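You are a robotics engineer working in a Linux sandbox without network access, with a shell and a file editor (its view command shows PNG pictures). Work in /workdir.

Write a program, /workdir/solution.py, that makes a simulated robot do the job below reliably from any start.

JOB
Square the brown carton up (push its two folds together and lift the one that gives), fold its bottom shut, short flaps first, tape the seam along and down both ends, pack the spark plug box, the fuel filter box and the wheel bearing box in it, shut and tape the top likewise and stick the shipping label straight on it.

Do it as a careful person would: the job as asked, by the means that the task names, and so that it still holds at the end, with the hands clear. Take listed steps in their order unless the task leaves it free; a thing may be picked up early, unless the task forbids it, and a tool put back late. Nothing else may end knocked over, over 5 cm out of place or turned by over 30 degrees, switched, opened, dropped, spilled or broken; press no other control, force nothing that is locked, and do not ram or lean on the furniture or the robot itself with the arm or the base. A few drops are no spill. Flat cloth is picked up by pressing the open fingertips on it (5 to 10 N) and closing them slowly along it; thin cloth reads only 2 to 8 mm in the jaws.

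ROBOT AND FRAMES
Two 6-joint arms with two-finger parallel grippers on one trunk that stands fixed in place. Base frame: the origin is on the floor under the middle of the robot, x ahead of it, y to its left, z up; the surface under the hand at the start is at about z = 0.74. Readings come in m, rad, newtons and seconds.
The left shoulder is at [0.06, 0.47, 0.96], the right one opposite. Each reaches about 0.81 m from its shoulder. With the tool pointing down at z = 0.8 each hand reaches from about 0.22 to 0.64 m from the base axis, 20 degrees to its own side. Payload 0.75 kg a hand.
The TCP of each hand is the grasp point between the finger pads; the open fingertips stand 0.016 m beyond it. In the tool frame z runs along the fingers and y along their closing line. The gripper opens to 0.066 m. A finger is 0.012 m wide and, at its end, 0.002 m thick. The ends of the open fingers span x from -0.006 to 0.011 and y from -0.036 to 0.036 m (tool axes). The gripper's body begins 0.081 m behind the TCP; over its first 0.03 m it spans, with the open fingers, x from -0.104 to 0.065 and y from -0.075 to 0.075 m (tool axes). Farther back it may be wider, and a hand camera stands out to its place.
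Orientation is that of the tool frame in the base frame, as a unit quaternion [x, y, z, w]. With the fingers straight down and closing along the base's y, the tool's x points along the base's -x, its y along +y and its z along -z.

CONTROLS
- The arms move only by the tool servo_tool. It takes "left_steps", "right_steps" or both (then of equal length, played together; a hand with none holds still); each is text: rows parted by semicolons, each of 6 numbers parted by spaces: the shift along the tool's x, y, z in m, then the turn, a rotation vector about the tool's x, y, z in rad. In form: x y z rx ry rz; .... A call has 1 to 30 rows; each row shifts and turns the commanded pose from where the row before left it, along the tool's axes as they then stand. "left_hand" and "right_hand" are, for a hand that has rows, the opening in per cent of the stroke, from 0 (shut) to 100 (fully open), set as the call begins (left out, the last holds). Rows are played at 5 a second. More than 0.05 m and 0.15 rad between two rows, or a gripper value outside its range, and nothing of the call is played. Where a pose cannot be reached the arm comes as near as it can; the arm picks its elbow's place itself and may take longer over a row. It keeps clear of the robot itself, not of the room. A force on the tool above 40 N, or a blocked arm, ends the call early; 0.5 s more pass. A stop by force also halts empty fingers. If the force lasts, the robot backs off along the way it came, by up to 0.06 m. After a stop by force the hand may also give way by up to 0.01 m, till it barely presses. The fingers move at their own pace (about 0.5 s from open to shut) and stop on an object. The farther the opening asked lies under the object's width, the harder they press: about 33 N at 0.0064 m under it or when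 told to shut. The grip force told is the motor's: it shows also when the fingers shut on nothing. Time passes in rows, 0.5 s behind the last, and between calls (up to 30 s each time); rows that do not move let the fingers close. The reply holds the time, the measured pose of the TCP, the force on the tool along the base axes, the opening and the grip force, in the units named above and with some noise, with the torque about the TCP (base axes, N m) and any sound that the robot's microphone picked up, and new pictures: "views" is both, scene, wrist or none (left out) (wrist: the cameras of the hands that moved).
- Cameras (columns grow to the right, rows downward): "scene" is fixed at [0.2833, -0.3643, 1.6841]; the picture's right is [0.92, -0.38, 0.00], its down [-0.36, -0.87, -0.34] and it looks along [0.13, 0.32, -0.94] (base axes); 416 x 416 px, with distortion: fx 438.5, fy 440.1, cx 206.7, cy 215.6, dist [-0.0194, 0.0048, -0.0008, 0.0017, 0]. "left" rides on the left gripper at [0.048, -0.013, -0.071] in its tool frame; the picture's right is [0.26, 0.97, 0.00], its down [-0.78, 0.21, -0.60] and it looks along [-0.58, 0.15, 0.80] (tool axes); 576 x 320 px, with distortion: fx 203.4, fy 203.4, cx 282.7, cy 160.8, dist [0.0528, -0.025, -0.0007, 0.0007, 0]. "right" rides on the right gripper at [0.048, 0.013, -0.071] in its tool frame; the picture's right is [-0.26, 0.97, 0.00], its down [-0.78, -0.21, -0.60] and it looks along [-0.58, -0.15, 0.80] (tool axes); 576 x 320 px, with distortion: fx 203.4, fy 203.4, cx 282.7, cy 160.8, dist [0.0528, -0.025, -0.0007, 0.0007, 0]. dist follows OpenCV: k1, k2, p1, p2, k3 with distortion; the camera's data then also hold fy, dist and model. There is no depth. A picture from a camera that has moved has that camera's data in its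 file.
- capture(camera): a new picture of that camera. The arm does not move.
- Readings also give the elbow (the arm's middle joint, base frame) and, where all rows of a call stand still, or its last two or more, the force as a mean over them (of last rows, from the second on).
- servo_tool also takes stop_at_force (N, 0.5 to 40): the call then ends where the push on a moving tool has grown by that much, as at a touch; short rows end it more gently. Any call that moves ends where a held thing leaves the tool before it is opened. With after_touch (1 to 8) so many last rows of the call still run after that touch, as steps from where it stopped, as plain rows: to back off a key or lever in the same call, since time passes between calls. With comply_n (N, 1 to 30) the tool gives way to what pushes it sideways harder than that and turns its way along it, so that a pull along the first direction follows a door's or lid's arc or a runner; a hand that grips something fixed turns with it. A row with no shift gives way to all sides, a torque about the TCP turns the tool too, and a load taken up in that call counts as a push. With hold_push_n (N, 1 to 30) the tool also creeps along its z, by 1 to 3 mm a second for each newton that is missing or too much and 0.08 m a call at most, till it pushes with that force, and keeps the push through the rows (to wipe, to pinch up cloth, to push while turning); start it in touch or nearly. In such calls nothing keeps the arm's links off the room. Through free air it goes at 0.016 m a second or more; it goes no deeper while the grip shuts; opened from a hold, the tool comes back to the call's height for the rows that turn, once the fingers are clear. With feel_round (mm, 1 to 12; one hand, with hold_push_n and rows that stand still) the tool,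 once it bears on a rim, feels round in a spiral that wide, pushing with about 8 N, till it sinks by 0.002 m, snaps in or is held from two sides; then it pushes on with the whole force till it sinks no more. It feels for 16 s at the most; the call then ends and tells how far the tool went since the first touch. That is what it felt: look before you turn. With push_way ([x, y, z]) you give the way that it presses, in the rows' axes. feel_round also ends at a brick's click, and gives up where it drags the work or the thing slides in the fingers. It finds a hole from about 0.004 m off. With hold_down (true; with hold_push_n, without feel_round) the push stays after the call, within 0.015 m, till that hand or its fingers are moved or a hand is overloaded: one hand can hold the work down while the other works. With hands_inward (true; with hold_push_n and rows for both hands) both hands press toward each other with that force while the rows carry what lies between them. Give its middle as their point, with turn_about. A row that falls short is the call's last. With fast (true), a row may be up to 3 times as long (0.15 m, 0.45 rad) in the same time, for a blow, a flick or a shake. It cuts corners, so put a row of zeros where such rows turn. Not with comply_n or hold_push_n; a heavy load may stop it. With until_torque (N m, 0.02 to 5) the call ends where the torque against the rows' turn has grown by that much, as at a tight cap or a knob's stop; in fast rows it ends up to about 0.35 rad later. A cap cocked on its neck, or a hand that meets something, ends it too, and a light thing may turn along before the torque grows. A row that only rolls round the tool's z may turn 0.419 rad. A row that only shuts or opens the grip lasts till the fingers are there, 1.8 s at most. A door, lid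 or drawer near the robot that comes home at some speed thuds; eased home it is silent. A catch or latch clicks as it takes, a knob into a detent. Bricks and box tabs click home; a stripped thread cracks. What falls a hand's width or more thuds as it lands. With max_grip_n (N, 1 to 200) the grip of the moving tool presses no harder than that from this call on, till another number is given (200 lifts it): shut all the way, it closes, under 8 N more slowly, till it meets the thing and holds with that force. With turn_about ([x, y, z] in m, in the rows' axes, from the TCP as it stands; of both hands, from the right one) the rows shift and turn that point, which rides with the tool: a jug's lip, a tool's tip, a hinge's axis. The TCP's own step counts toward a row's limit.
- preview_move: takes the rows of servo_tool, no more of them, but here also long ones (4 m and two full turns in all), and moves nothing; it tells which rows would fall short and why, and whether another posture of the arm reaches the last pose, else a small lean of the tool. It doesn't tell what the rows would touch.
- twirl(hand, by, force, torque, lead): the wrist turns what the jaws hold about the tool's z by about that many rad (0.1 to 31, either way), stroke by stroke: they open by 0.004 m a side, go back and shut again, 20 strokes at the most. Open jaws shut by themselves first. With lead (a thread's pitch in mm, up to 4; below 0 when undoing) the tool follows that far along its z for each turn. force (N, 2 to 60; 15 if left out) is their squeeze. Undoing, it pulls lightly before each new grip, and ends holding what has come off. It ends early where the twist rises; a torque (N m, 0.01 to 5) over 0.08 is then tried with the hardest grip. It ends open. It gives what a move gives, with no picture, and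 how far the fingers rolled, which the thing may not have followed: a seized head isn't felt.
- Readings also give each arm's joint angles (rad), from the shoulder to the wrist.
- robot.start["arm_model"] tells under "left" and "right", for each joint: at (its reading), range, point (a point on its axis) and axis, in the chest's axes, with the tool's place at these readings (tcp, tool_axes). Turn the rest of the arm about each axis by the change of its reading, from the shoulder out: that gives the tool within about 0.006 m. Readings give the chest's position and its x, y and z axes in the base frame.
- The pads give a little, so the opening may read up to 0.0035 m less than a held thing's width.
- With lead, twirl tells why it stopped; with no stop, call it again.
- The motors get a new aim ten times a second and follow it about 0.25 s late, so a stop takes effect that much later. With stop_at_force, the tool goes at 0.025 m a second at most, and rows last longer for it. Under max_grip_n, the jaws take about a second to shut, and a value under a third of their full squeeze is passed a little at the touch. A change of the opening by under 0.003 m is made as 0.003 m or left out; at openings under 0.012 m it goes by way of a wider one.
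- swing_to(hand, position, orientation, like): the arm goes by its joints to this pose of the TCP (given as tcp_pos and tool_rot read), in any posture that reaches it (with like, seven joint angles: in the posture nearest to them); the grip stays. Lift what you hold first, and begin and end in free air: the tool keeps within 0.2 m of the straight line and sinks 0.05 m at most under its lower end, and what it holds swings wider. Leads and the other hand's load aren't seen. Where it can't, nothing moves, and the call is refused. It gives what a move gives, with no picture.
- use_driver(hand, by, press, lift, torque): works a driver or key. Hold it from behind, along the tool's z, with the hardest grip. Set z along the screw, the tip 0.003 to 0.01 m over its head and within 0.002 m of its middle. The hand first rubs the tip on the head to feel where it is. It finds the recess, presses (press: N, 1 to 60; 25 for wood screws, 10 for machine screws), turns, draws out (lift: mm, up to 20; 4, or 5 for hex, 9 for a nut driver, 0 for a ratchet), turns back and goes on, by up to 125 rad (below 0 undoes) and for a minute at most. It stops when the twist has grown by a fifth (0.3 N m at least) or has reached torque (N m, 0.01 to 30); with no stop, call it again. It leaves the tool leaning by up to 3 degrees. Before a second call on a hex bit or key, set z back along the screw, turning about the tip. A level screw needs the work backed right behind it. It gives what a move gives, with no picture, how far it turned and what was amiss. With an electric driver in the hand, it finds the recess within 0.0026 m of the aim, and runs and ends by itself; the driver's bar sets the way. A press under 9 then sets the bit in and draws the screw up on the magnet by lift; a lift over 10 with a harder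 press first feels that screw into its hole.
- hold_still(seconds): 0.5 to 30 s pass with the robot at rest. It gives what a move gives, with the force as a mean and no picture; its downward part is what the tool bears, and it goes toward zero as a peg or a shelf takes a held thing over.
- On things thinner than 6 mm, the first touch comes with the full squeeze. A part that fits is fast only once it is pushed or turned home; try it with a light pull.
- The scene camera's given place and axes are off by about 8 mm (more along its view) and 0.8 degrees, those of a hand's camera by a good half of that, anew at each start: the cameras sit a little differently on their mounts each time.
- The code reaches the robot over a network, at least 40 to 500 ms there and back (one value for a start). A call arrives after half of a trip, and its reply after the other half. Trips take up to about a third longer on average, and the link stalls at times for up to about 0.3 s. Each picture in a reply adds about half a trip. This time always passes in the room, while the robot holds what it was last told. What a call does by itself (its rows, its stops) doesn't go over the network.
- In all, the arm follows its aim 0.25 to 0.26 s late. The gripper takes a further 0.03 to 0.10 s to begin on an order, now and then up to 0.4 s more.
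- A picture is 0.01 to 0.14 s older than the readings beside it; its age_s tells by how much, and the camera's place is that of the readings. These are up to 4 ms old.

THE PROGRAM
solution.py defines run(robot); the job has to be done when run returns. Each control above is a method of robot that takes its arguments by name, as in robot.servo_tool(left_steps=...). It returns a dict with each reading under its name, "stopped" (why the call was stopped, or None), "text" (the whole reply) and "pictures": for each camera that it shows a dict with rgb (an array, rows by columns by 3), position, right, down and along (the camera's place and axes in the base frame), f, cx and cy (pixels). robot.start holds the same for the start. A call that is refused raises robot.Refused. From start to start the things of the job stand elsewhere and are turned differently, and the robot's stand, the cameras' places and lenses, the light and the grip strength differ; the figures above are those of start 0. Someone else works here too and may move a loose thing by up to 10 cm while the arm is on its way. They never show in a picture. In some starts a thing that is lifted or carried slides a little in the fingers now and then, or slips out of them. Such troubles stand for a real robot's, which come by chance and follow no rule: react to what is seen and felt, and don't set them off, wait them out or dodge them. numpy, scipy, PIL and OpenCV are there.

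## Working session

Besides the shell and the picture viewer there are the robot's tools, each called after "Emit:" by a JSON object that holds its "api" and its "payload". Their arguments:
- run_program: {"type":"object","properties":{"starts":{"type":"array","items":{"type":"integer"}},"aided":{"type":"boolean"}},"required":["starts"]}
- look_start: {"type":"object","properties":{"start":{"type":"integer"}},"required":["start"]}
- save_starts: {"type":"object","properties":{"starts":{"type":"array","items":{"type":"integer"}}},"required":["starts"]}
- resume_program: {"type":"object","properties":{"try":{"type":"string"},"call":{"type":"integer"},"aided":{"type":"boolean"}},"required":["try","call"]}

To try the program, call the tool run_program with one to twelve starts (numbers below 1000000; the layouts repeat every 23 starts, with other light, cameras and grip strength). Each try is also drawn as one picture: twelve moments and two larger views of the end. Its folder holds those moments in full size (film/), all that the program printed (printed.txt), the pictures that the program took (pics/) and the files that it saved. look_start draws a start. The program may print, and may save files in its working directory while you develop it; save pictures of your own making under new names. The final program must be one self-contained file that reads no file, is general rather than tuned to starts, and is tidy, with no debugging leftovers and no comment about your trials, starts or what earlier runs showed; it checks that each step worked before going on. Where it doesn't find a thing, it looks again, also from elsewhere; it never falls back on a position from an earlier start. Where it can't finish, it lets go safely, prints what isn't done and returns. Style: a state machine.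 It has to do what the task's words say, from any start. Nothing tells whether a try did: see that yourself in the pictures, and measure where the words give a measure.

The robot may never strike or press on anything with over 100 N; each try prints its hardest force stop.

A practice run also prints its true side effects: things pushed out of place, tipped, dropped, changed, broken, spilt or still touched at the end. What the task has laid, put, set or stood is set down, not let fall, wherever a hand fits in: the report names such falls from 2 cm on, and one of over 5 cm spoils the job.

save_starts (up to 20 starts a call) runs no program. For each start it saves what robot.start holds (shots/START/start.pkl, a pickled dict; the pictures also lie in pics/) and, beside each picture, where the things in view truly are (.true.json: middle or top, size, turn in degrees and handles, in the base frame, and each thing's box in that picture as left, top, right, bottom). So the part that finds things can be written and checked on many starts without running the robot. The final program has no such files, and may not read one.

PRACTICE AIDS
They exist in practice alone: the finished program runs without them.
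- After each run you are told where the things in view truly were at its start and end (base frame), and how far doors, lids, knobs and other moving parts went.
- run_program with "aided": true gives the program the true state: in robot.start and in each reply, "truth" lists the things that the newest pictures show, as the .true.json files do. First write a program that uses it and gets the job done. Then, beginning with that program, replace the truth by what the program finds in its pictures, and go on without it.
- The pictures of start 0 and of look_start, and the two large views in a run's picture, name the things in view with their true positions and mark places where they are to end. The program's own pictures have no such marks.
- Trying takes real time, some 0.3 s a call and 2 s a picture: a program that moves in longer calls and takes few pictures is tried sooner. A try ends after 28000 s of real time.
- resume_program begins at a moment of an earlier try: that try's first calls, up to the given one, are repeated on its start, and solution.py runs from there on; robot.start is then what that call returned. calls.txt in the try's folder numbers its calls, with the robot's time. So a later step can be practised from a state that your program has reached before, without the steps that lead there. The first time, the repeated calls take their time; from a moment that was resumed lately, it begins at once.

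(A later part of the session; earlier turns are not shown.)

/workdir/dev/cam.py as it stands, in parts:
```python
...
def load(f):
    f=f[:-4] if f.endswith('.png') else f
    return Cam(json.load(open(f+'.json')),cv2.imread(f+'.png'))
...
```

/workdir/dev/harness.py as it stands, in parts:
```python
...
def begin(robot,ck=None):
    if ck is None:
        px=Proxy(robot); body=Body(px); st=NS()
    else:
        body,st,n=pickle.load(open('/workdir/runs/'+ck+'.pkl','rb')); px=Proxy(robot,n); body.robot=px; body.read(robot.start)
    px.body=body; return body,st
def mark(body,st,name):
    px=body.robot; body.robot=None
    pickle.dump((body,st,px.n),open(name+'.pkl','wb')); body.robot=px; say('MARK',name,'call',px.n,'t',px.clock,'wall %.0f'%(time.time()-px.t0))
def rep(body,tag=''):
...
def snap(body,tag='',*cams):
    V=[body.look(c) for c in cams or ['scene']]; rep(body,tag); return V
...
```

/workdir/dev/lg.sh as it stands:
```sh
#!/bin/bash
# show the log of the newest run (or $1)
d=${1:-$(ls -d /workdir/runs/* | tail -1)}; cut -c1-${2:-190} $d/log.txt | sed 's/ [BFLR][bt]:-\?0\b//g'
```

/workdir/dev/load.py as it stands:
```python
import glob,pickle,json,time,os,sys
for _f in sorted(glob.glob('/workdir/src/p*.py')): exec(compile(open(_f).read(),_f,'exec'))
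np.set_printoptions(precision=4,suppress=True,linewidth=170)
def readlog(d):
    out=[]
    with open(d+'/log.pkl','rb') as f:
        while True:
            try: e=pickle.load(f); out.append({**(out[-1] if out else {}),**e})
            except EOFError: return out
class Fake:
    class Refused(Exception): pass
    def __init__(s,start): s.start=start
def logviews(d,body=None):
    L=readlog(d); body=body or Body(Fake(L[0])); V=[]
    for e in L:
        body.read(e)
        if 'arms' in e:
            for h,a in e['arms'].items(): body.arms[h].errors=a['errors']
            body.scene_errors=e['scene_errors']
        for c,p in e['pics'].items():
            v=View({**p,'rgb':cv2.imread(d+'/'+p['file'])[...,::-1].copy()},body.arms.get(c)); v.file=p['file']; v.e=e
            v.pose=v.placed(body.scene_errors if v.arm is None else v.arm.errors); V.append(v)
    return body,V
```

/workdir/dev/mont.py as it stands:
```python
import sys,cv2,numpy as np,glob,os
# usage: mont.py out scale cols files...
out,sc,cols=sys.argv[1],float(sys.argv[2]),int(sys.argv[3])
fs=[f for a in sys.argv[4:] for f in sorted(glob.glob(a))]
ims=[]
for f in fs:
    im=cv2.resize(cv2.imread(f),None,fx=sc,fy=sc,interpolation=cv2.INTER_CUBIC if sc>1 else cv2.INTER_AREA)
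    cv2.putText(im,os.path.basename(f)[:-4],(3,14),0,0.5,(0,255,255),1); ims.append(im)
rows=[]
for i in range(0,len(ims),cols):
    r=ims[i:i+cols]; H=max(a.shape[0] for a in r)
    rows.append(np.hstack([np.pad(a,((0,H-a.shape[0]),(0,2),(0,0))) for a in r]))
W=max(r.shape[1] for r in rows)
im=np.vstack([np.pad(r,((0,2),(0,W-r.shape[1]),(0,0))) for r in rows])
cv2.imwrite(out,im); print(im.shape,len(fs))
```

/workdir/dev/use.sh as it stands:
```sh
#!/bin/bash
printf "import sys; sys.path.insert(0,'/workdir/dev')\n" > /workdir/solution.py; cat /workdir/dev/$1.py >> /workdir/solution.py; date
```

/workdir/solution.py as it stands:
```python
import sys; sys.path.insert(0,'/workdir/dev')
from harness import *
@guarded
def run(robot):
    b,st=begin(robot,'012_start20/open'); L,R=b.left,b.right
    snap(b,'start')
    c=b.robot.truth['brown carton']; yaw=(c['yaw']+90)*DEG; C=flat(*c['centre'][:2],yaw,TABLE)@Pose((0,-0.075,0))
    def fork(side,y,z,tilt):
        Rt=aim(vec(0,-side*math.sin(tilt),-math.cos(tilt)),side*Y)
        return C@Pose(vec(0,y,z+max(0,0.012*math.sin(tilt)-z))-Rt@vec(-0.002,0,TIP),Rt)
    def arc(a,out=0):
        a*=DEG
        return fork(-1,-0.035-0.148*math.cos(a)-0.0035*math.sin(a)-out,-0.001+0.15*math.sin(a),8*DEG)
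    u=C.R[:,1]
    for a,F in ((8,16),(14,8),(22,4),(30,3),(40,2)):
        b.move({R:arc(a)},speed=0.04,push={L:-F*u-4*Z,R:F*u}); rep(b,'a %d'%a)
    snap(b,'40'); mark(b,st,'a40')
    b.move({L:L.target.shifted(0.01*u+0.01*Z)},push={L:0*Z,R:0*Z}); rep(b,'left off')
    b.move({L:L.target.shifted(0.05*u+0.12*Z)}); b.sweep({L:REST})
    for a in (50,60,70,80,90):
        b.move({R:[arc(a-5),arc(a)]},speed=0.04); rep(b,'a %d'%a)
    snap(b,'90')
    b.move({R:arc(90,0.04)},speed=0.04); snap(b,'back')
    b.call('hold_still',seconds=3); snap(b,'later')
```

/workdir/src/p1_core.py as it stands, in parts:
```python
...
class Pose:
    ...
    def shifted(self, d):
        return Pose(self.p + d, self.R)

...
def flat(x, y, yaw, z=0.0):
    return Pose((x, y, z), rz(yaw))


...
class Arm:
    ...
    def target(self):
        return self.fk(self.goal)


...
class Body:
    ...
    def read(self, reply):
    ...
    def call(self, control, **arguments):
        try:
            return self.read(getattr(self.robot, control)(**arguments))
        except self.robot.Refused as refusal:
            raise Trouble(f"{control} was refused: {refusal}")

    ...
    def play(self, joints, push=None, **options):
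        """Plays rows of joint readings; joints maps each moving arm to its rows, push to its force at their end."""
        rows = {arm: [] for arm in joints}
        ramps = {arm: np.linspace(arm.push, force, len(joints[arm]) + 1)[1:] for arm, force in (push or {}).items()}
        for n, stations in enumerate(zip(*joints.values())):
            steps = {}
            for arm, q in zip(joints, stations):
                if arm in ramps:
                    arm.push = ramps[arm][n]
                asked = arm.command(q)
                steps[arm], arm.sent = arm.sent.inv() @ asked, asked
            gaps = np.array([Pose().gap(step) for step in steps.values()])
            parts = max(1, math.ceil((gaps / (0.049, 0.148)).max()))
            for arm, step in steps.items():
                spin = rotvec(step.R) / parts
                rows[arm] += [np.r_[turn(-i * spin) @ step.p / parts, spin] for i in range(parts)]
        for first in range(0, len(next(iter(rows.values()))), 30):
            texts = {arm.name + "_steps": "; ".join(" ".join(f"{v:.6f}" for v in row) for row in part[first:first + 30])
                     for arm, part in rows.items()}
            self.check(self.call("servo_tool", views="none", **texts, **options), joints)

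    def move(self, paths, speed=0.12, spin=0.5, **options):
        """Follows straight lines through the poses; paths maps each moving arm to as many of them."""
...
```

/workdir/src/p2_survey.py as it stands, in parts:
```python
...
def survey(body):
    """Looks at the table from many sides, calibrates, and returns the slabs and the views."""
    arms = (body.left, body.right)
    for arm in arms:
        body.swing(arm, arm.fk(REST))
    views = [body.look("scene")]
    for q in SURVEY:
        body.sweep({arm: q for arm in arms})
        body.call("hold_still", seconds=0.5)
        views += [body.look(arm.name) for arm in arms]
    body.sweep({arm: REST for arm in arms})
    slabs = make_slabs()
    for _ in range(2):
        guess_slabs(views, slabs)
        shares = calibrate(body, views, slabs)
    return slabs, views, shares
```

```bash
cd /workdir && python3 - <<'E'
s=open('src/p1_core.py').read()
s=s.replace('''        rows = {arm: [] for arm in joints}
        ramps = {arm: np.linspace(arm.push, force, len(joints[arm]) + 1)[1:] for arm, force in (push or {}).items()}
''','''        count = len(next(iter(joints.values())))
        ramps = {arm: np.linspace(arm.push, force, count + 1)[1:] for arm, force in (push or {}).items()}
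        joints = {**{arm: [arm.goal] * count for arm in ramps}, **joints}
        rows = {arm: [] for arm in joints}
''')
open('src/p1_core.py','w').write(s)
E
```

```text
(no output)
```

Emit:
{"api": "resume_program", "payload": {"try": "012_start20", "call": 74, "aided": true}}

```text
start 20: the program ran to its end; ended at 136 s after 20 calls; force stops 0; side effects: none; picture: runs/014_start20/film.png
truly, at the start (base frame, m): brown carton middle [0.465, 0.105, 0.742], turned -90.0 degrees; spark plug box middle [0.355, -0.325, 0.759], turned -90.0 degrees; brown carton inside top [0.42, 0.105, 0.818], turned -90.0 degrees; fuel filter box middle [0.43, -0.35, 0.763], turned -90.0 degrees; wheel bearing box middle [0.435, -0.24, 0.758], turned -90.0 degrees; shipping label middle [0.56, -0.315, 0.821], turned -90.0 degrees; spares board middle [0.48, -0.295, 0.743], turned -90.0 degrees; label feeder middle [0.586, -0.315, 0.783], turned -90.0 degrees; brown carton left bottom flap middle [0.38, 0.14, 0.748], turned to 0.0 degrees (shut 90.0, open 0.0); brown carton front bottom flap middle [0.376, 0.105, 0.742], turned to 0.0 degrees (shut 90.0, open 0.0); brown carton left wall middle [0.465, 0.14, 0.748], turned to 2.0 degrees (shut 90.0, open 0.0); brown carton back bottom flap middle [0.376, -0.045, 0.751], turned to 0.0 degrees (shut 90.0, open 0.0); brown carton back wall middle [0.465, -0.045, 0.751], turned to 178.0 degrees (shut 90.0, open 0.0); brown carton right bottom flap middle [0.38, -0.08, 0.744], turned to -0.0 degrees (shut 90.0, open 0.0); brown carton left top flap middle [0.55, 0.14, 0.748], turned to 0.0 degrees (shut 90.0, open 0.0); brown carton front top flap middle [0.554, 0.105, 0.742], turned to 0.0 degrees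 (shut 90.0, open 0.0)
truly, at the end (base frame, m): brown carton middle [0.467, 0.124, 0.742], turned -90.0 degrees; spark plug box middle [0.355, -0.325, 0.759], turned -90.0 degrees; brown carton inside top [0.423, 0.124, 0.818], turned -90.0 degrees; fuel filter box middle [0.43, -0.35, 0.763], turned -90.0 degrees; wheel bearing box middle [0.435, -0.24, 0.758], turned -90.0 degrees; shipping label middle [0.56, -0.315, 0.821], turned -90.0 degrees; brown carton back wall middle [0.467, -0.026, 0.752], turned to 177.6 degrees (shut 90.0, open 0.0); brown carton back bottom flap middle [0.378, -0.025, 0.752], turned to -0.2 degrees (shut 90.0, open 0.0); brown carton back top flap middle [0.556, -0.026, 0.752], turned to 0.1 degrees (shut 90.0, open 0.0); brown carton front top flap middle [0.556, 0.124, 0.742], turned to 0.7 degrees (shut 90.0, open 0.0); brown carton front bottom flap middle [0.379, 0.125, 0.742], turned to 0.2 degrees (shut 90.0, open 0.0); brown carton left wall middle [0.468, 0.159, 0.749], turned to 2.4 degrees (shut 90.0, open 0.0); brown carton left top flap middle [0.552, 0.159, 0.749], turned to -0.6 degrees (shut 90.0, open 0.0); brown carton left bottom flap middle [0.383, 0.16, 0.749], turned to 0.0 degrees (shut 90.0, open 0.0); spares board middle [0.48, -0.295, 0.743], turned -90.0 degrees; label feeder middle [0.586, -0.315, 0.783], turned -90.0 degrees
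truly, parts that move: brown carton left bottom flap turns from 90 (shut) to 0 (open) degrees: 0 at the start, 0 to 0 on the way, 0 at the end; brown carton front bottom flap turns from 90 (shut) to 0 (open) degrees: 0 at the start, 0 to 0.2 on the way, 0.2 at the end; brown carton left wall turns from 90 (shut) to 0 (open) degrees: 2 at the start, 2 to 26.7 on the way, 2.4 at the end; brown carton back bottom flap turns from 90 (shut) to 0 (open) degrees: 0 at the start, -0.2 to 0 on the way, -0.2 at the end; brown carton back wall turns from 90 (shut) to 0 (open) degrees: 178 at the start, 153.3 to 178 on the way, 177.6 at the end; brown carton right bottom flap turns from 90 (shut) to 0 (open) degrees: -0 at the start, -0 to 0.6 on the way, 0.6 at the end; brown carton left top flap turns from 90 (shut) to 0 (open) degrees: 0 at the start, -0.6 to 0 on the way, -0.6 at the end; brown carton front top flap turns from 90 (shut) to 0 (open) degrees: 0 at the start, 0 to 0.7 on the way, 0.7 at the end
```

```bash
cd /workdir && dev/lg.sh
```

```text
75 start l e[0, 1, -3] F[-9, 30, 8] w66 r e[1, 0, -1] F[2, -25, -7] w66 |  Bw:176 Lw:4 Rw:4 C[0.467, 0.102, 0.742] y-90 t0
76 a 8 l e[0, 1, -3] F[-6, 20, 6] w66 r e[1, 1, 1] F[1, -15, -6] w66 |  Bw:171 Lw:9 Rw:9 C[0.467, 0.102, 0.742] y-90 t0
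77 a 14 l e[1, 0, -2] F[-4, 11, 4] w66 r e[0, 0, 1] F[0, -8, -6] w66 |  Bw:168 Lw:12 Rw:12 C[0.467, 0.101, 0.744] y-90 t1
78 a 22 l e[1, 0, -2] F[-2, 7, 5] w66 r e[1, -4, 0] F[-1, -8, -5] w66 |  Bw:170 Lw:10 Rw:10 C[0.468, 0.101, 0.751] y-90 t5
79 a 30 l e[1, 1, -3] F[-5, 8, 5] w66 r e[3, -7, 1] F[-2, -10, -4] w66 |  Bw:170 Lw:10 Rw:10 C[0.469, 0.103, 0.757] y-90 t8
80 a 40 l e[2, 3, -3] F[-4, 7, 7] w66 r e[6, -11, 1] F[-1, -9, -4] w66 |  Bw:158 Lw:22 Rw:22 C[0.47, 0.103, 0.755] y-89 t7
81 40 l e[2, 3, -3] F[-4, 7, 7] w66 r e[6, -11, 1] F[-1, -9, -4] w66 |  Bw:153 Lw:27 Rw:27 C[0.469, 0.103, 0.752] y-90 t5
MARK a40 call 81 t 114.4 wall 14
82 left off l e[0, 3, -3] F[10, -3, -7] w66 r e[2, -3, 2] F[6, 3, -3] w66 |  Bw:159 Lw:21 Rw:21 C[0.467, 0.114, 0.763] y-90 t6
85 a 50 l e[-1, 0, -1] F[4, 0, 1] w66 r e[0, -1, 1] F[-11, -9, 0] w66 |  Bw:178 Ft:1 Rb:1 Rw:2 C[0.467, 0.124, 0.742] y-90 t0
86 a 60 l e[-2, 1, -2] F[4, 0, 1] w66 r e[-1, 0, 0] F[-12, -12, -1] w66 |  Bw:178 Ft:1 Rb:1 Rw:2 C[0.467, 0.124, 0.742] y-90 t0
87 a 70 l e[-2, 1, -1] F[4, 0, 0] w66 r e[0, -1, 0] F[-13, -13, -2] w66 |  Bw:178 Ft:1 Lw:2 Rb:1 Rw:2 C[0.467, 0.124, 0.742] y-90 t0
88 a 80 l e[-2, 1, -1] F[4, 1, 0] w66 r e[0, -1, 2] F[-16, -15, -3] w66 |  Bw:178 Ft:1 Lt:-1 Lw:2 Rb:1 Rw:2 C[0.467, 0.124, 0.742] y-90 t0
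89 a 90 l e[-2, 1, -1] F[4, 0, 1] w66 r e[-1, -1, 1] F[-11, -10, -1] w66 |  Bw:178 Ft:1 Lt:-1 Lw:2 Rb:1 Rw:2 C[0.467, 0.124, 0.742] y-90 t0
90 90 l e[-2, 1, -1] F[4, 0, 1] w66 r e[-1, -1, 1] F[-11, -10, -1] w66 |  Bw:178 Ft:1 Lt:-1 Lw:2 Rb:1 Rw:2 C[0.467, 0.124, 0.742] y-90 t0
92 back l e[-2, 1, -1] F[4, 1, 0] w66 r e[-1, -1, 1] F[16, 16, 1] w66 |  Bw:178 Ft:1 Lt:-1 Lw:2 Rb:1 Rw:2 C[0.467, 0.124, 0.742] y-90 t0
94 later l e[-3, 0, -2] F[2, 1, 1] w66 r e[-1, -2, 0] F[13, 13, 0] w66 |  Bw:178 Ft:1 Lt:-1 Lw:2 Rb:1 Rw:2 C[0.467, 0.124, 0.742] y-90 t0
```

```bash
cd /workdir && ls runs/014_start20 runs/014_start20/film && python3 dev/mont.py v/a.png 2 2 runs/014_start20/p0081_scene.png runs/014_start20/p0075_scene.png
```

```text
runs/014_start20:
a40.pkl
calls.txt
film
film.png
log.pkl
log.txt
p0074_scene.png
p0075_scene.png
p0081_scene.png
p0090_scene.png
p0092_scene.png
p0094_scene.png
pics
printed.txt
solution.py

runs/014_start20/film:
00_107s.png
01_107s.png
02_108s.png
03_114s.png
04_115s.png
05_121s.png
06_121s.png
07_129s.png
08_129s.png
09_131s.png
10_135s.png
11_136s.png
(834, 1668, 3) 2
```

View /workdir/v/a.png

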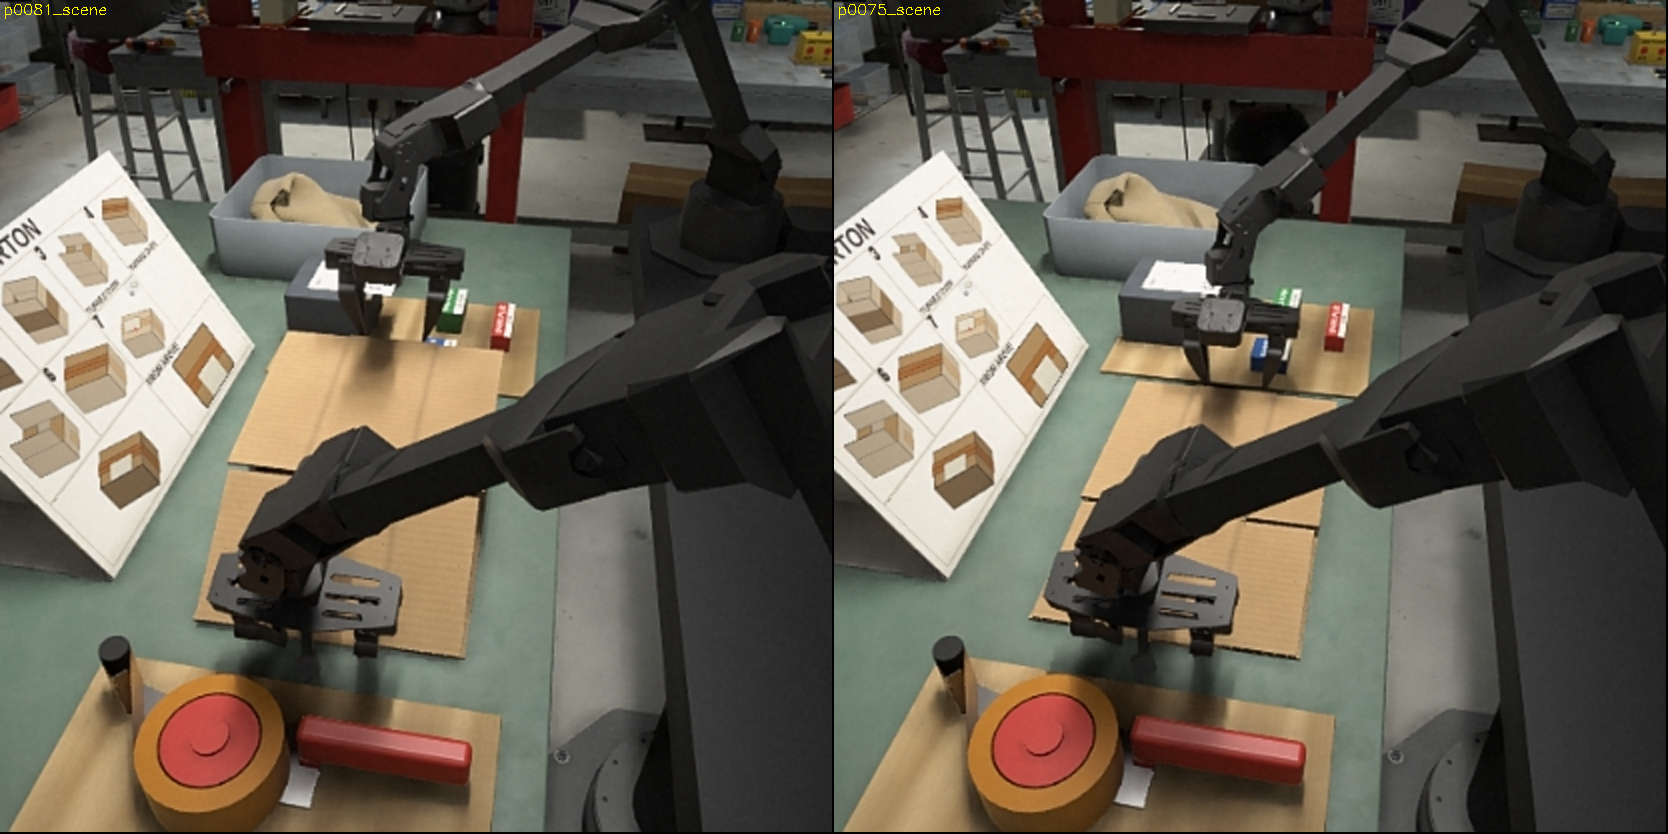

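```bash
cd /workdir && cat > dev/e5.py <<'E'
from harness import *
@guarded
def run(robot):
    b,st=begin(robot,'012_start20/open'); L,R=b.left,b.right
    snap(b,'start')
    c=b.robot.truth['brown carton']; yaw=(c['yaw']+90)*DEG; C=flat(*c['centre'][:2],yaw,TABLE)@Pose((0,-0.075,0))
    def fork(side,y,z,tilt):
        Rt=aim(vec(0,-side*math.sin(tilt),-math.cos(tilt)),side*Y)
        return C@Pose(vec(0,y,z+max(0,0.012*math.sin(tilt)-z))-Rt@vec(-0.002,0,TIP),Rt)
    def both(a,out=0,ph=None):
        f=np.interp(a,[35,115],[0,35])*DEG if ph is None else ph*DEG; y0=np.interp(a,[30,90],[-0.035,-0.07]); tl=np.interp(a,[25,70,115],[16,30,38])*DEG
        a*=DEG; s=math.sin(a/2)
        return {L:fork(1,y0+0.22*math.cos(f)+0.002*s+out,0.22*math.sin(f)+0.001,tl),
                R:fork(-1,y0-0.148*math.cos(a-f)-0.003*s-out,-0.001+0.15*math.sin(a-f),8*DEG)}
    u=C.R[:,1]; last=5
    for a,F in ((8,24),(14,15),(22,9),(30,6),(45,4),(60,3),(75,3),(90,3),(105,3),(115,3)):
        P=[both(x) for x in np.linspace(last,a,4)[1:]]; last=a
        b.move({L:[p[L] for p in P],R:[p[R] for p in P]},speed=0.04,push={L:-F*u-(4 if a<40 else 0)*Z,R:F*u}); rep(b,'a %d'%a)
        if a in (60,90,115): snap(b,''); mark(b,st,'a%d'%a)
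    for a in (105,95,85,75):
        b.move(both(a),speed=0.03,push={L:0*u,R:0*u}); rep(b,'back %d'%a)
    snap(b,'75')
    b.move(both(75,0.03,0),speed=0.03); snap(b,'off')
    b.call('hold_still',seconds=5); snap(b,'later'); mark(b,st,'sq')
E
dev/use.sh e5
```

```text
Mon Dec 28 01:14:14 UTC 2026
```

Emit:
{"api": "resume_program", "payload": {"try": "012_start20", "call": 74, "aided": true}}

```text
start 20: the program ran to its end; ended at 141 s after 23 calls; force stops 0; side effects: pk gun is still touched; picture: runs/015_start20/film.png
truly, at the start (base frame, m): brown carton middle [0.465, 0.105, 0.742], turned -90.0 degrees; spark plug box middle [0.355, -0.325, 0.759], turned -90.0 degrees; brown carton inside top [0.42, 0.105, 0.818], turned -90.0 degrees; fuel filter box middle [0.43, -0.35, 0.763], turned -90.0 degrees; wheel bearing box middle [0.435, -0.24, 0.758], turned -90.0 degrees; shipping label middle [0.56, -0.315, 0.821], turned -90.0 degrees; spares board middle [0.48, -0.295, 0.743], turned -90.0 degrees; label feeder middle [0.586, -0.315, 0.783], turned -90.0 degrees; brown carton left bottom flap middle [0.38, 0.14, 0.748], turned to 0.0 degrees (shut 90.0, open 0.0); brown carton front bottom flap middle [0.376, 0.105, 0.742], turned to 0.0 degrees (shut 90.0, open 0.0); brown carton left wall middle [0.465, 0.14, 0.748], turned to 2.0 degrees (shut 90.0, open 0.0); brown carton back bottom flap middle [0.376, -0.045, 0.751], turned to 0.0 degrees (shut 90.0, open 0.0); brown carton back wall middle [0.465, -0.045, 0.751], turned to 178.0 degrees (shut 90.0, open 0.0); brown carton right bottom flap middle [0.38, -0.08, 0.744], turned to -0.0 degrees (shut 90.0, open 0.0); brown carton left top flap middle [0.55, 0.14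, 0.748], turned to 0.0 degrees (shut 90.0, open 0.0); brown carton front top flap middle [0.554, 0.105, 0.742], turned to 0.0 degrees (shut 90.0, open 0.0)
truly, at the end (base frame, m): brown carton middle [0.467, 0.075, 0.742], turned -90.0 degrees; spark plug box middle [0.355, -0.325, 0.759], turned -90.0 degrees; brown carton inside top [0.423, 0.075, 0.819], turned -90.0 degrees; fuel filter box middle [0.43, -0.35, 0.763], turned -90.0 degrees; wheel bearing box middle [0.435, -0.24, 0.758], turned -90.0 degrees; shipping label middle [0.56, -0.315, 0.821], turned -90.0 degrees; brown carton left wall middle [0.468, 0.144, 0.807], turned to 55.6 degrees (shut 90.0, open 0.0); brown carton right wall middle [0.467, -0.079, 0.805], turned to 55.6 degrees (shut 90.0, open 0.0); brown carton back wall middle [0.467, -0.01, 0.869], turned to 124.4 degrees (shut 90.0, open 0.0); tape gun board middle [0.48, 0.34, 0.743], turned -90.0 degrees; red tape gun middle [0.479, 0.34, 0.775], turned 0.0 degrees; brown carton left bottom flap middle [0.383, 0.145, 0.807], turned to 0.0 degrees (shut 90.0, open 0.0); brown carton left top flap middle [0.553, 0.144, 0.807], turned to 0.0 degrees (shut 90.0, open 0.0); brown carton right top flap middle [0.552, -0.079, 0.804], turned to 0.0 degrees (shut 90.0, open 0.0); brown carton right bottom flap middle [0.382, -0.078, 0.804], turned to 0.0 degrees (shut 90.0, open 0.0); brown carton back top flap middle [0.556, -0.01, 0.869], turned to 0.1 degrees (shut 90.0, open 0.0)
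truly, parts that move: brown carton left bottom flap turns from 90 (shut) to 0 (open) degrees: 0 at the start, 0 to 0 on the way, 0 at the end; brown carton front bottom flap turns from 90 (shut) to 0 (open) degrees: 0 at the start, 0 to 0 on the way, -0 at the end; brown carton left wall turns from 90 (shut) to 0 (open) degrees: 2 at the start, 2 to 116.5 on the way, 55.6 at the end; brown carton back bottom flap turns from 90 (shut) to 0 (open) degrees: 0 at the start, 0 to 0.1 on the way, 0.1 at the end; brown carton back wall turns from 90 (shut) to 0 (open) degrees: 178 at the start, 63.5 to 178 on the way, 124.4 at the end; brown carton right bottom flap turns from 90 (shut) to 0 (open) degrees: -0 at the start, -0 to -0 on the way, 0 at the end; brown carton left top flap turns from 90 (shut) to 0 (open) degrees: 0 at the start, 0 to 0 on the way, 0 at the end; brown carton front top flap turns from 90 (shut) to 0 (open) degrees: 0 at the start, 0 to 0.1 on the way, 0.1 at the end
```

```bash
cd /workdir && dev/lg.sh; python3 dev/mont.py v/a.png 1.2 3 'runs/015_start20/p0*scene.png'
```

```text
75 start l e[0, 1, -3] F[-9, 30, 8] w66 r e[1, 0, -1] F[2, -25, -7] w66 |  Bw:176 Lw:4 Rw:4 C[0.467, 0.102, 0.742] y-90 t0
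76 a 8 l e[1, 0, -2] F[-8, 28, 4] w66 r e[1, 1, 1] F[3, -22, -5] w66 |  Bw:172 Lw:8 Rw:8 C[0.467, 0.102, 0.742] y-90 t0
77 a 14 l e[1, 0, -2] F[-4, 17, 4] w66 r e[0, 2, 3] F[2, -13, -5] w66 |  Bw:164 Lw:16 Rw:16 C[0.467, 0.101, 0.742] y-90 t0
78 a 22 l e[1, 0, -2] F[-3, 10, 1] w66 r e[-1, 1, 2] F[0, -10, -5] w66 |  Bw:157 Lw:23 Rw:23 C[0.467, 0.1, 0.742] y-90 t0
79 a 30 l e[1, -1, -2] F[13, 0, 3] w66 r e[0, 1, 2] F[0, -7, -5] w66 |  Bw:148 Lw:32 Rw:32 C[0.467, 0.1, 0.742] y-90 t0
80 a 45 l e[-2, 1, -2] F[10, -1, -8] w66 r e[-1, 1, 1] F[0, -4, -5] w66 |  Bw:135 Lw:45 Rw:45 C[0.465, 0.092, 0.749] y-90 t4
81 a 60 l e[-1, -1, -1] F[11, -3, -6] w66 r e[0, 0, 2] F[-1, -3, -6] w66 |  Bw:120 Lw:60 Rw:60 C[0.466, 0.081, 0.762] y-90 t10
82  l e[-1, -1, -1] F[11, -3, -6] w66 r e[0, 0, 2] F[-1, -3, -6] w66 |  Bw:120 Lw:60 Rw:60 C[0.466, 0.081, 0.762] y-90 t10
MARK a60 call 82 t 116.9 wall 18
83 a 75 l e[-2, 1, -2] F[-1, 4, -7] w66 r e[0, 1, 4] F[-6, -7, -3] w66 |  Bw:105 Lw:75 Rw:75 C[0.466, 0.07, 0.776] y-90 t16
84 a 90 l e[-1, -1, 0] F[0, 2, -8] w66 r e[-1, 1, 1] F[-11, -12, -2] w66 |  Bw:89 Lw:91 Rw:91 C[0.466, 0.056, 0.787] y-90 t24
85  l e[-1, -1, 0] F[0, 2, -8] w66 r e[-1, 1, 1] F[-11, -12, -2] w66 |  Bw:89 Lw:91 Rw:91 C[0.466, 0.056, 0.787] y-90 t24
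MARK a90 call 85 t 121.1 wall 26
86 a 105 l e[-2, -2, -1] F[-1, 2, -7] w66 r e[-2, 2, 1] F[-13, -14, -3] w66 |  Bw:74 Lw:106 Rw:106 C[0.465, 0.05, 0.798] y-90 t31
87 a 115 l e[-2, -2, -1] F[3, 0, -5] w66 r e[-2, 3, 1] F[-12, -14, -3] w66 |  Bw:64 Lw:116 Rw:116 C[0.465, 0.046, 0.806] y-90 t35
88  l e[-2, -2, -1] F[3, 0, -5] w66 r e[-2, 3, 1] F[-12, -14, -3] w66 |  Bw:64 Lw:116 Rw:116 C[0.465, 0.046, 0.807] y-90 t36
MARK a115 call 88 t 124.8 wall 32
89 back 105 l e[0, 2, -2] F[-1, 0, 2] w66 r e[0, -1, -2] F[14, 12, -1] w66 |  Bw:77 Lw:103 Rw:103 C[0.467, 0.053, 0.798] y-90 t30
90 back 95 l e[0, 2, -2] F[2, 0, 3] w66 r e[0, -1, 0] F[14, 12, 1] w66 |  Bw:87 Lw:93 Rw:93 C[0.468, 0.057, 0.79] y-90 t26
91 back 85 l e[0, 0, -1] F[2, -1, 3] w66 r e[0, 0, 0] F[13, 11, 0] w66 |  Bw:96 Lw:84 Rw:84 C[0.467, 0.062, 0.783] y-90 t22
92 back 75 l e[0, 1, 0] F[3, -2, 4] w66 r e[0, 0, 0] F[14, 11, -1] w66 |  Bw:117 Lw:63 Rw:63 C[0.467, 0.075, 0.743] y-90 t1
93 75 l e[0, 1, 0] F[3, -2, 4] w66 r e[0, 0, 0] F[14, 11, -1] w66 |  Bw:123 Lw:57 Rw:57 C[0.467, 0.075, 0.742] y-90 t0
95 off l e[-1, 0, 0] F[3, -1, 3] w66 r e[0, -1, 0] F[-12, -9, -2] w66 |  Bw:124 Lw:56 Rw:56 C[0.467, 0.075, 0.742] y-90 t0
97 later l e[0, 1, -2] F[3, -3, 4] w66 r e[0, 0, 0] F[-4, -5, 0] w66 |  Bw:124 Lw:56 Rw:56 C[0.467, 0.075, 0.742] y-90 t0
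MARK sq call 97 t 140.7 wall 54
(1503, 1503, 3) 8
```

View /workdir/v/a.png

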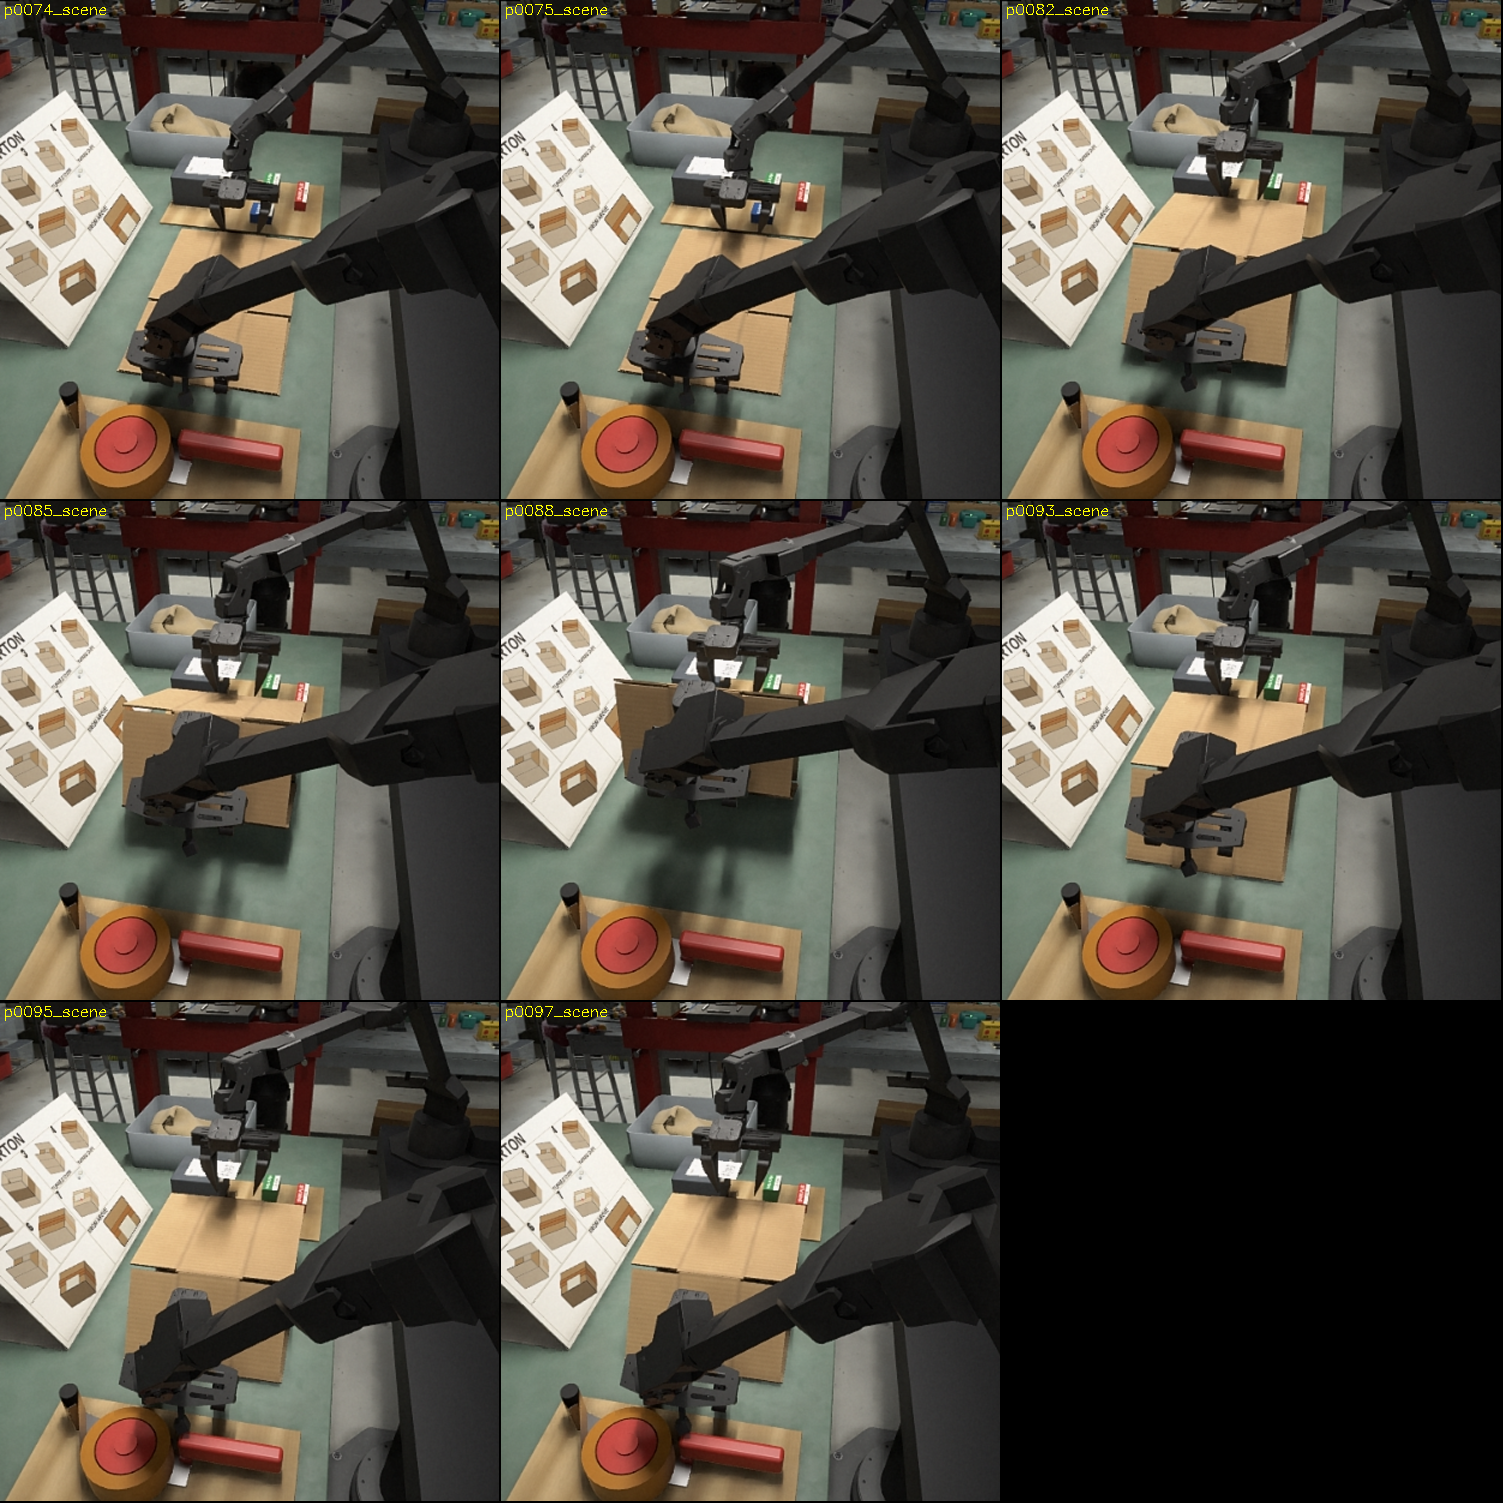

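```bash
cd /workdir
cat > /tmp/tab.py <<'E'
import sys; sys.path.insert(0,'/workdir/dev')
from load import *
def truth(s):
    T={}
    for f in glob.glob(f'/workdir/shots/{s}/pics/*.true.json'):
        t=json.load(open(f)); t=t if isinstance(t,list) else t.get('things',t)
        T.update({x['name']:x for x in t})
    return T
if __name__=='__main__':
  for s in range(21):
    T=truth(s); c=T.get('brown carton'); 
    if not c: print(s,'none'); continue
    C=flat(*c['centre'][:2],(c['yaw']+90)*DEG)@Pose((0,-0.075,0)); o='%2d C %.3f %.3f %4.0f t%s z%.3f|'%(s,*C.p[:2],c['yaw']+90,c['tilt'],c['centre'][2])
    for n,k in (('spares board','S'),('tape gun board','GB'),('red tape gun','G'),('wheel bearing box','W'),('label feeder','F')):
        if n in T:
            t=T[n]; P=flat(*t['centre'][:2],t['yaw']*DEG); cs=np.array([[a*t['size'][0]/2,b_*t['size'][1]/2,0] for a in np.linspace(-1,1,21) for b_ in np.linspace(-1,1,21)])
            loc=C.inv()@(P@cs); m=abs(loc[:,0])<0.08
            gap=(abs(loc[m,1]).min()-0.185) if m.any() else 9
            o+=' %s(%.3f %.3f %4.0f gap %3.0f)'%(k,*t['centre'][:2],t['yaw'],gap*1000)
    print(o)
E
cp /tmp/tab.py dev/truth0.py; python3 /tmp/tab.py
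```

```text
0 none
1 none
2 none
3 none
4 none
5 none
6 none
7 none
8 none
9 none
10 none
11 none
12 none
13 none
14 none
15 none
16 none
17 none
18 none
19 none
20 C 0.465 0.030    0 t0 z0.742| S(0.480 -0.295  -90 gap  30) W(0.435 -0.240  -90 gap  61) F(0.586 -0.315  -90 gap 100)
```

```bash
cd /workdir && ls shots shots/3 shots/3/pics; cat tab.py | head -30
```

```text
shots:
0
1
10
11
12
13
14
15
16
17
18
19
2
20
21
22
3
4
5
6
7
8
9

shots/3:
pics
start.pkl

shots/3/pics:
000_left.json
000_left.png
000_left.true.json
000_right.json
000_right.png
000_right.true.json
000_scene.json
000_scene.png
000_scene.true.json
import json,pickle,numpy as np
names={}
for i in range(23):
    th={}
    for c in ['scene','left','right']:
        for t in json.load(open(f'shots/{i}/pics/000_{c}.true.json'))['things']:
            th[t['name']]=t
    for n,t in th.items(): names.setdefault(n,[]).append((i,t))
for n,l in names.items():
    print('==',n)
    if 'flap' in n and 'front bottom' not in n: 
        print(len(l)); continue
    for i,t in l:
        print(i,{k:v for k,v in t.items() if k not in('name','box','moves','shut_open','tilt')}.values().__repr__()[12:])
for i in range(23):
    d=pickle.load(open(f'shots/{i}/start.pkl','rb'))
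    p=d['pictures']['scene']
    print(i,d['left_tcp_pos'],d['right_tcp_pos'],d['chest position'],p['position'],p['f'],p['rgb'].shape,d['pictures']['left']['f'],d['arm_model']['left']['point'][1])
```

```bash
cd /workdir && sed -i "s/t=t if isinstance(t,list) else t.get('things',t)/t=t['things']/; s/c=T.get('brown carton');/c=T.get('brown carton') or next((v for k,v in T.items() if k.endswith('carton')),None);/" dev/truth0.py && python3 - <<'E'
import json,glob
for s in (0,3,7):
    print({t['name'] for f in glob.glob(f'/workdir/shots/{s}/pics/*.true.json') for t in json.load(open(f))['things']})
E
```

```text
{'brown carton back top flap', 'fuel filter box', 'brown carton left bottom flap', 'brown carton left top flap', 'label feeder', 'red tape gun', 'brown carton left wall', 'brown carton back wall', 'brown carton front bottom flap', 'spares board', 'wheel bearing box', 'shipping label', 'brown carton inside', 'brown carton front top flap', 'brown carton back bottom flap', 'spark plug box'}
{'brown carton back top flap', 'fuel filter box', 'brown carton left bottom flap', 'brown carton right bottom flap', 'label feeder', 'brown carton back wall', 'brown carton left wall', 'brown carton front bottom flap', 'brown carton right wall', 'spares board', 'wheel bearing box', 'shipping label', 'brown carton inside', 'brown carton front top flap', 'brown carton back bottom flap', 'spark plug box'}
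{'brown carton back top flap', 'fuel filter box', 'brown carton left bottom flap', 'brown carton left top flap', 'label feeder', 'red tape gun', 'brown carton left wall', 'brown carton back wall', 'brown carton front bottom flap', 'spares board', 'wheel bearing box', 'shipping label', 'brown carton inside', 'brown carton front top flap', 'brown carton back bottom flap', 'spark plug box'}
```

```bash
cd /workdir && python3 - <<'E'
s=open('dev/truth0.py').read()
s=s[:s.index("if __name__")]+'''def flatpose(T):
    c=T['brown carton back wall']; a=c['axis']; return flat(*c['centre'][:2],math.atan2(-a[1],-a[0]))@Pose((0,0.075,0))
if __name__=='__main__':
  for s in range(21):
    T=truth(s); C=flatpose(T); o='%2d C %.3f %.3f %4.0f z%.3f|'%(s,*C.p[:2],C.yaw/DEG,T['brown carton back wall']['centre'][2])
    for n,k in (('spares board','S'),('tape gun board','GB'),('red tape gun','G'),('wheel bearing box','W'),('label feeder','F')):
        if n in T:
            t=T[n]; P=flat(*t['centre'][:2],t['yaw']*DEG); cs=np.array([[a*t['size'][0]/2,b_*t['size'][1]/2,0] for a in np.linspace(-1,1,21) for b_ in np.linspace(-1,1,21)])
            loc=C.inv()@(P@cs); m=abs(loc[:,0])<0.08
            gap=(abs(loc[m,1]).min()-0.185) if m.any() else 0.999
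            o+=' %s(%.3f %.3f %4.0f gap %3.0f)'%(k,*t['centre'][:2],t['yaw'],gap*1000) if k in('S','GB','G') else ' %s %3.0f'%(k,gap*1000)
    print(o)
'''
open('dev/truth0.py','w').write(s)
E
python3 dev/truth0.py
```

```text
 0 C 0.471 0.012    7 z0.751| S(0.460 -0.298  -89 gap   8) G(0.501 0.325    0 gap  57) W  39 F  87
 1 C 0.386 -0.009   -3 z0.751| S(0.408 -0.322  -91 gap  15) W  49
 2 C 0.463 0.044   -2 z0.751| S(0.491 -0.282  -91 gap  29) G(0.551 0.339    1 gap  42) W  61 F 999
 3 C 0.397 0.008   12 z0.751| S(0.417 -0.334  -95 gap  33) W  64 F 129
 4 C 0.434 0.024   22 z0.751| S(0.423 -0.320  -88 gap  38) G(0.407 0.333    2 gap  52) W 999 F 110
 5 C 0.427 0.009    2 z0.751| S(0.463 -0.294  -88 gap   9) G(0.536 0.320    3 gap  57) W  40 F  79
 6 C 0.448 0.027  -16 z0.751| S(0.489 -0.274  -89 gap  -7) G(0.485 0.375    5 gap  90) W  24 F 999
 7 C 0.473 0.024    6 z0.751| S(0.463 -0.275  -88 gap  -2) G(0.590 0.318    0 gap  41) W  29 F  74
 8 C 0.441 0.002   -7 z0.751| S(0.387 -0.370 -176 gap  -2) W 109 F 229
 9 C 0.481 0.013   -6 z0.752| S(0.463 -0.279  -88 gap -12) G(0.533 0.348   -7 gap  91) W  32 F  58
10 C 0.457 -0.003   15 z0.751| S(0.490 -0.336  -92 gap  25) GB(0.492 0.308  -89 gap  32) G(0.491 0.308    1 gap  53) W  56
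11 C 0.413 0.042    7 z0.751| S(0.428 -0.268  -86 gap  12) W  44 F  87
12 C 0.419 0.038    6 z0.751| S(0.410 -0.281  -88 gap  19) W  50 F  95
13 C 0.427 0.019   -5 z0.751| S(0.476 -0.281  -92 gap   0) W  31 F 999
14 C 0.458 0.012   -6 z0.751| S(0.472 -0.294  -92 gap   6) W  41 F 999
15 C 0.484 0.002    1 z0.752| S(0.484 -0.276  -86 gap -21) W  15 F  49
16 C 0.486 0.025   -2 z0.751| S(0.485 -0.272  -90 gap  -1) W  34 F  68
17 C 0.443 0.026    5 z0.751| S(0.481 -0.289  -88 gap  17) W  49 F  94
18 C 0.389 0.031  -12 z0.751| S(0.418 -0.285  -88 gap  11) W  47 F 999
19 C 0.397 0.032    5 z0.751| W  46 F  96
20 C 0.465 0.030    0 z0.751| S(0.480 -0.295  -90 gap  30) W  61 F 100
```

```bash
cd /workdir && cat > dev/e5.py <<'E'
from harness import *
@guarded
def run(robot):
    b,st=begin(robot,'015_start20/a60'); L,R=b.left,b.right
    C=flat(0.467,0.027,0,TABLE)
    def fork(side,y,z,tilt):
        Rt=aim(vec(0,-side*math.sin(tilt),-math.cos(tilt)),side*Y)
        return C@Pose(vec(0,y,z+max(0,0.012*math.sin(tilt)-z))-Rt@vec(-0.002,0,TIP),Rt)
    def both(a,f,y0,tl,tr,out=0):
        a*=DEG; f*=DEG; s=math.sin(a/2)
        return {L:fork(1,y0+0.22*math.cos(f)+0.002*s+out,0.22*math.sin(f)+0.001,tl*DEG),
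                R:fork(-1,y0-0.148*math.cos(a-f)-0.003*s-out,-0.001+0.15*math.sin(a-f),tr*DEG)}
    u=C.R[:,1]; last=vec(60,11,-0.0525,27,8)
    for F,*k in ((3,90,22,-0.09,36,8),(3,115,35,-0.11,44,12),(3,130,41,-0.12,50,16),(3,140,45,-0.13,54,20),(2,125,27,-0.135,56,16),(1,112,12,-0.14,58,12),(0.5,102,0,-0.14,58,8),(0,92,0,-0.14,58,8)):
        P=[both(*x) for x in np.linspace(last,k,4)[1:]]; last=k
        b.move({L:[p[L] for p in P],R:[p[R] for p in P]},speed=0.06,push={L:-F*u,R:F*u}); rep(b,'a %d %d'%tuple(k[:2]))
        if k[0] in (140,102): snap(b,''); mark(b,st,'a%d'%k[0])
    b.move({L:L.target.shifted(0.02*u+0.02*Z),R:R.target.shifted(-0.06*u)},speed=0.04); snap(b,'off')
    b.move({L:L.target.shifted(0.03*u+0.12*Z),R:R.target.shifted(0.08*Z)})
    b.call('hold_still',seconds=5); snap(b,'later'); mark(b,st,'sq')
E
dev/use.sh e5
```

```text
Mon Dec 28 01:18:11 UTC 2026
```

Emit:
{"api": "resume_program", "payload": {"try": "015_start20", "call": 82, "aided": true}}

```text
start 20: the program ran to its end; ended at 142 s after 15 calls; force stops 0; side effects: none; picture: runs/016_start20/film.png
truly, at the start (base frame, m): brown carton middle [0.465, 0.105, 0.742], turned -90.0 degrees; spark plug box middle [0.355, -0.325, 0.759], turned -90.0 degrees; brown carton inside top [0.42, 0.105, 0.818], turned -90.0 degrees; fuel filter box middle [0.43, -0.35, 0.763], turned -90.0 degrees; wheel bearing box middle [0.435, -0.24, 0.758], turned -90.0 degrees; shipping label middle [0.56, -0.315, 0.821], turned -90.0 degrees; spares board middle [0.48, -0.295, 0.743], turned -90.0 degrees; label feeder middle [0.586, -0.315, 0.783], turned -90.0 degrees; brown carton left bottom flap middle [0.38, 0.14, 0.748], turned to 0.0 degrees (shut 90.0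, open 0.0); brown carton front bottom flap middle [0.376, 0.105, 0.742], turned to 0.0 degrees (shut 90.0, open 0.0); brown carton left wall middle [0.465, 0.14, 0.748], turned to 2.0 degrees (shut 90.0, open 0.0); brown carton back bottom flap middle [0.376, -0.045, 0.751], turned to 0.0 degrees (shut 90.0, open 0.0); brown carton back wall middle [0.465, -0.045, 0.751], turned to 178.0 degrees (shut 90.0, open 0.0); brown carton right bottom flap middle [0.38, -0.08, 0.744], turned to -0.0 degrees (shut 90.0, open 0.0); brown carton left top flap middle [0.55, 0.14, 0.748], turned to 0.0 degrees (shut 90.0, open 0.0); brown carton front top flap middle [0.554, 0.105, 0.742], turned to 0.0 degrees (shut 90.0, open 0.0)
truly, at the end (base frame, m): brown carton middle [0.465, -0.003, 0.742], turned -91.0 degrees; spark plug box middle [0.355, -0.325, 0.759], turned -90.0 degrees; brown carton inside top [0.42, -0.002, 0.818], turned -91.0 degrees; fuel filter box middle [0.43, -0.35, 0.763], turned -90.0 degrees; wheel bearing box middle [0.435, -0.24, 0.758], turned -90.0 degrees; shipping label middle [0.56, -0.315, 0.821], turned -90.0 degrees; brown carton left wall middle [0.467, 0.096, 0.818], turned to 79.8 degrees (shut 90.0, open 0.0); brown carton left bottom flap middle [0.382, 0.097, 0.818], turned to 0.0 degrees (shut 90.0, open 0.0); brown carton left top flap middle [0.552, 0.094, 0.818], turned to 0.0 degrees (shut 90.0, open 0.0); brown carton back wall middle [0.465, -0.029, 0.893], turned to 100.2 degrees (shut 90.0, open 0.0); brown carton right wall middle [0.463, -0.128, 0.817], turned to 79.8 degrees (shut 90.0, open 0.0); brown carton right top flap middle [0.548, -0.129, 0.817], turned to -0.0 degrees (shut 90.0, open 0.0); brown carton back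 top flap middle [0.553, -0.031, 0.893], turned to 0.0 degrees (shut 90.0, open 0.0); brown carton right bottom flap middle [0.378, -0.126, 0.817], turned to -0.0 degrees (shut 90.0, open 0.0); brown carton back bottom flap middle [0.376, -0.028, 0.893], turned to 0.0 degrees (shut 90.0, open 0.0); red tape gun middle [0.479, 0.34, 0.775], turned 0.0 degrees
truly, parts that move: brown carton left bottom flap turns from 90 (shut) to 0 (open) degrees: 0 at the start, 0 to 0 on the way, 0 at the end; brown carton front bottom flap turns from 90 (shut) to 0 (open) degrees: 0 at the start, 0 to 0.1 on the way, 0 at the end; brown carton left wall turns from 90 (shut) to 0 (open) degrees: 2 at the start, 2 to 135 on the way, 79.8 at the end; brown carton back bottom flap turns from 90 (shut) to 0 (open) degrees: 0 at the start, 0 to 0 on the way, 0 at the end; brown carton back wall turns from 90 (shut) to 0 (open) degrees: 178 at the start, 45 to 178 on the way, 100.2 at the end; brown carton right bottom flap turns from 90 (shut) to 0 (open) degrees: -0 at the start, -0 to -0 on the way, -0 at the end; brown carton left top flap turns from 90 (shut) to 0 (open) degrees: 0 at the start, 0 to 0 on the way, 0 at the end; brown carton front top flap turns from 90 (shut) to 0 (open) degrees: 0 at the start, 0 to 0.1 on the way, 0 at the end
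```

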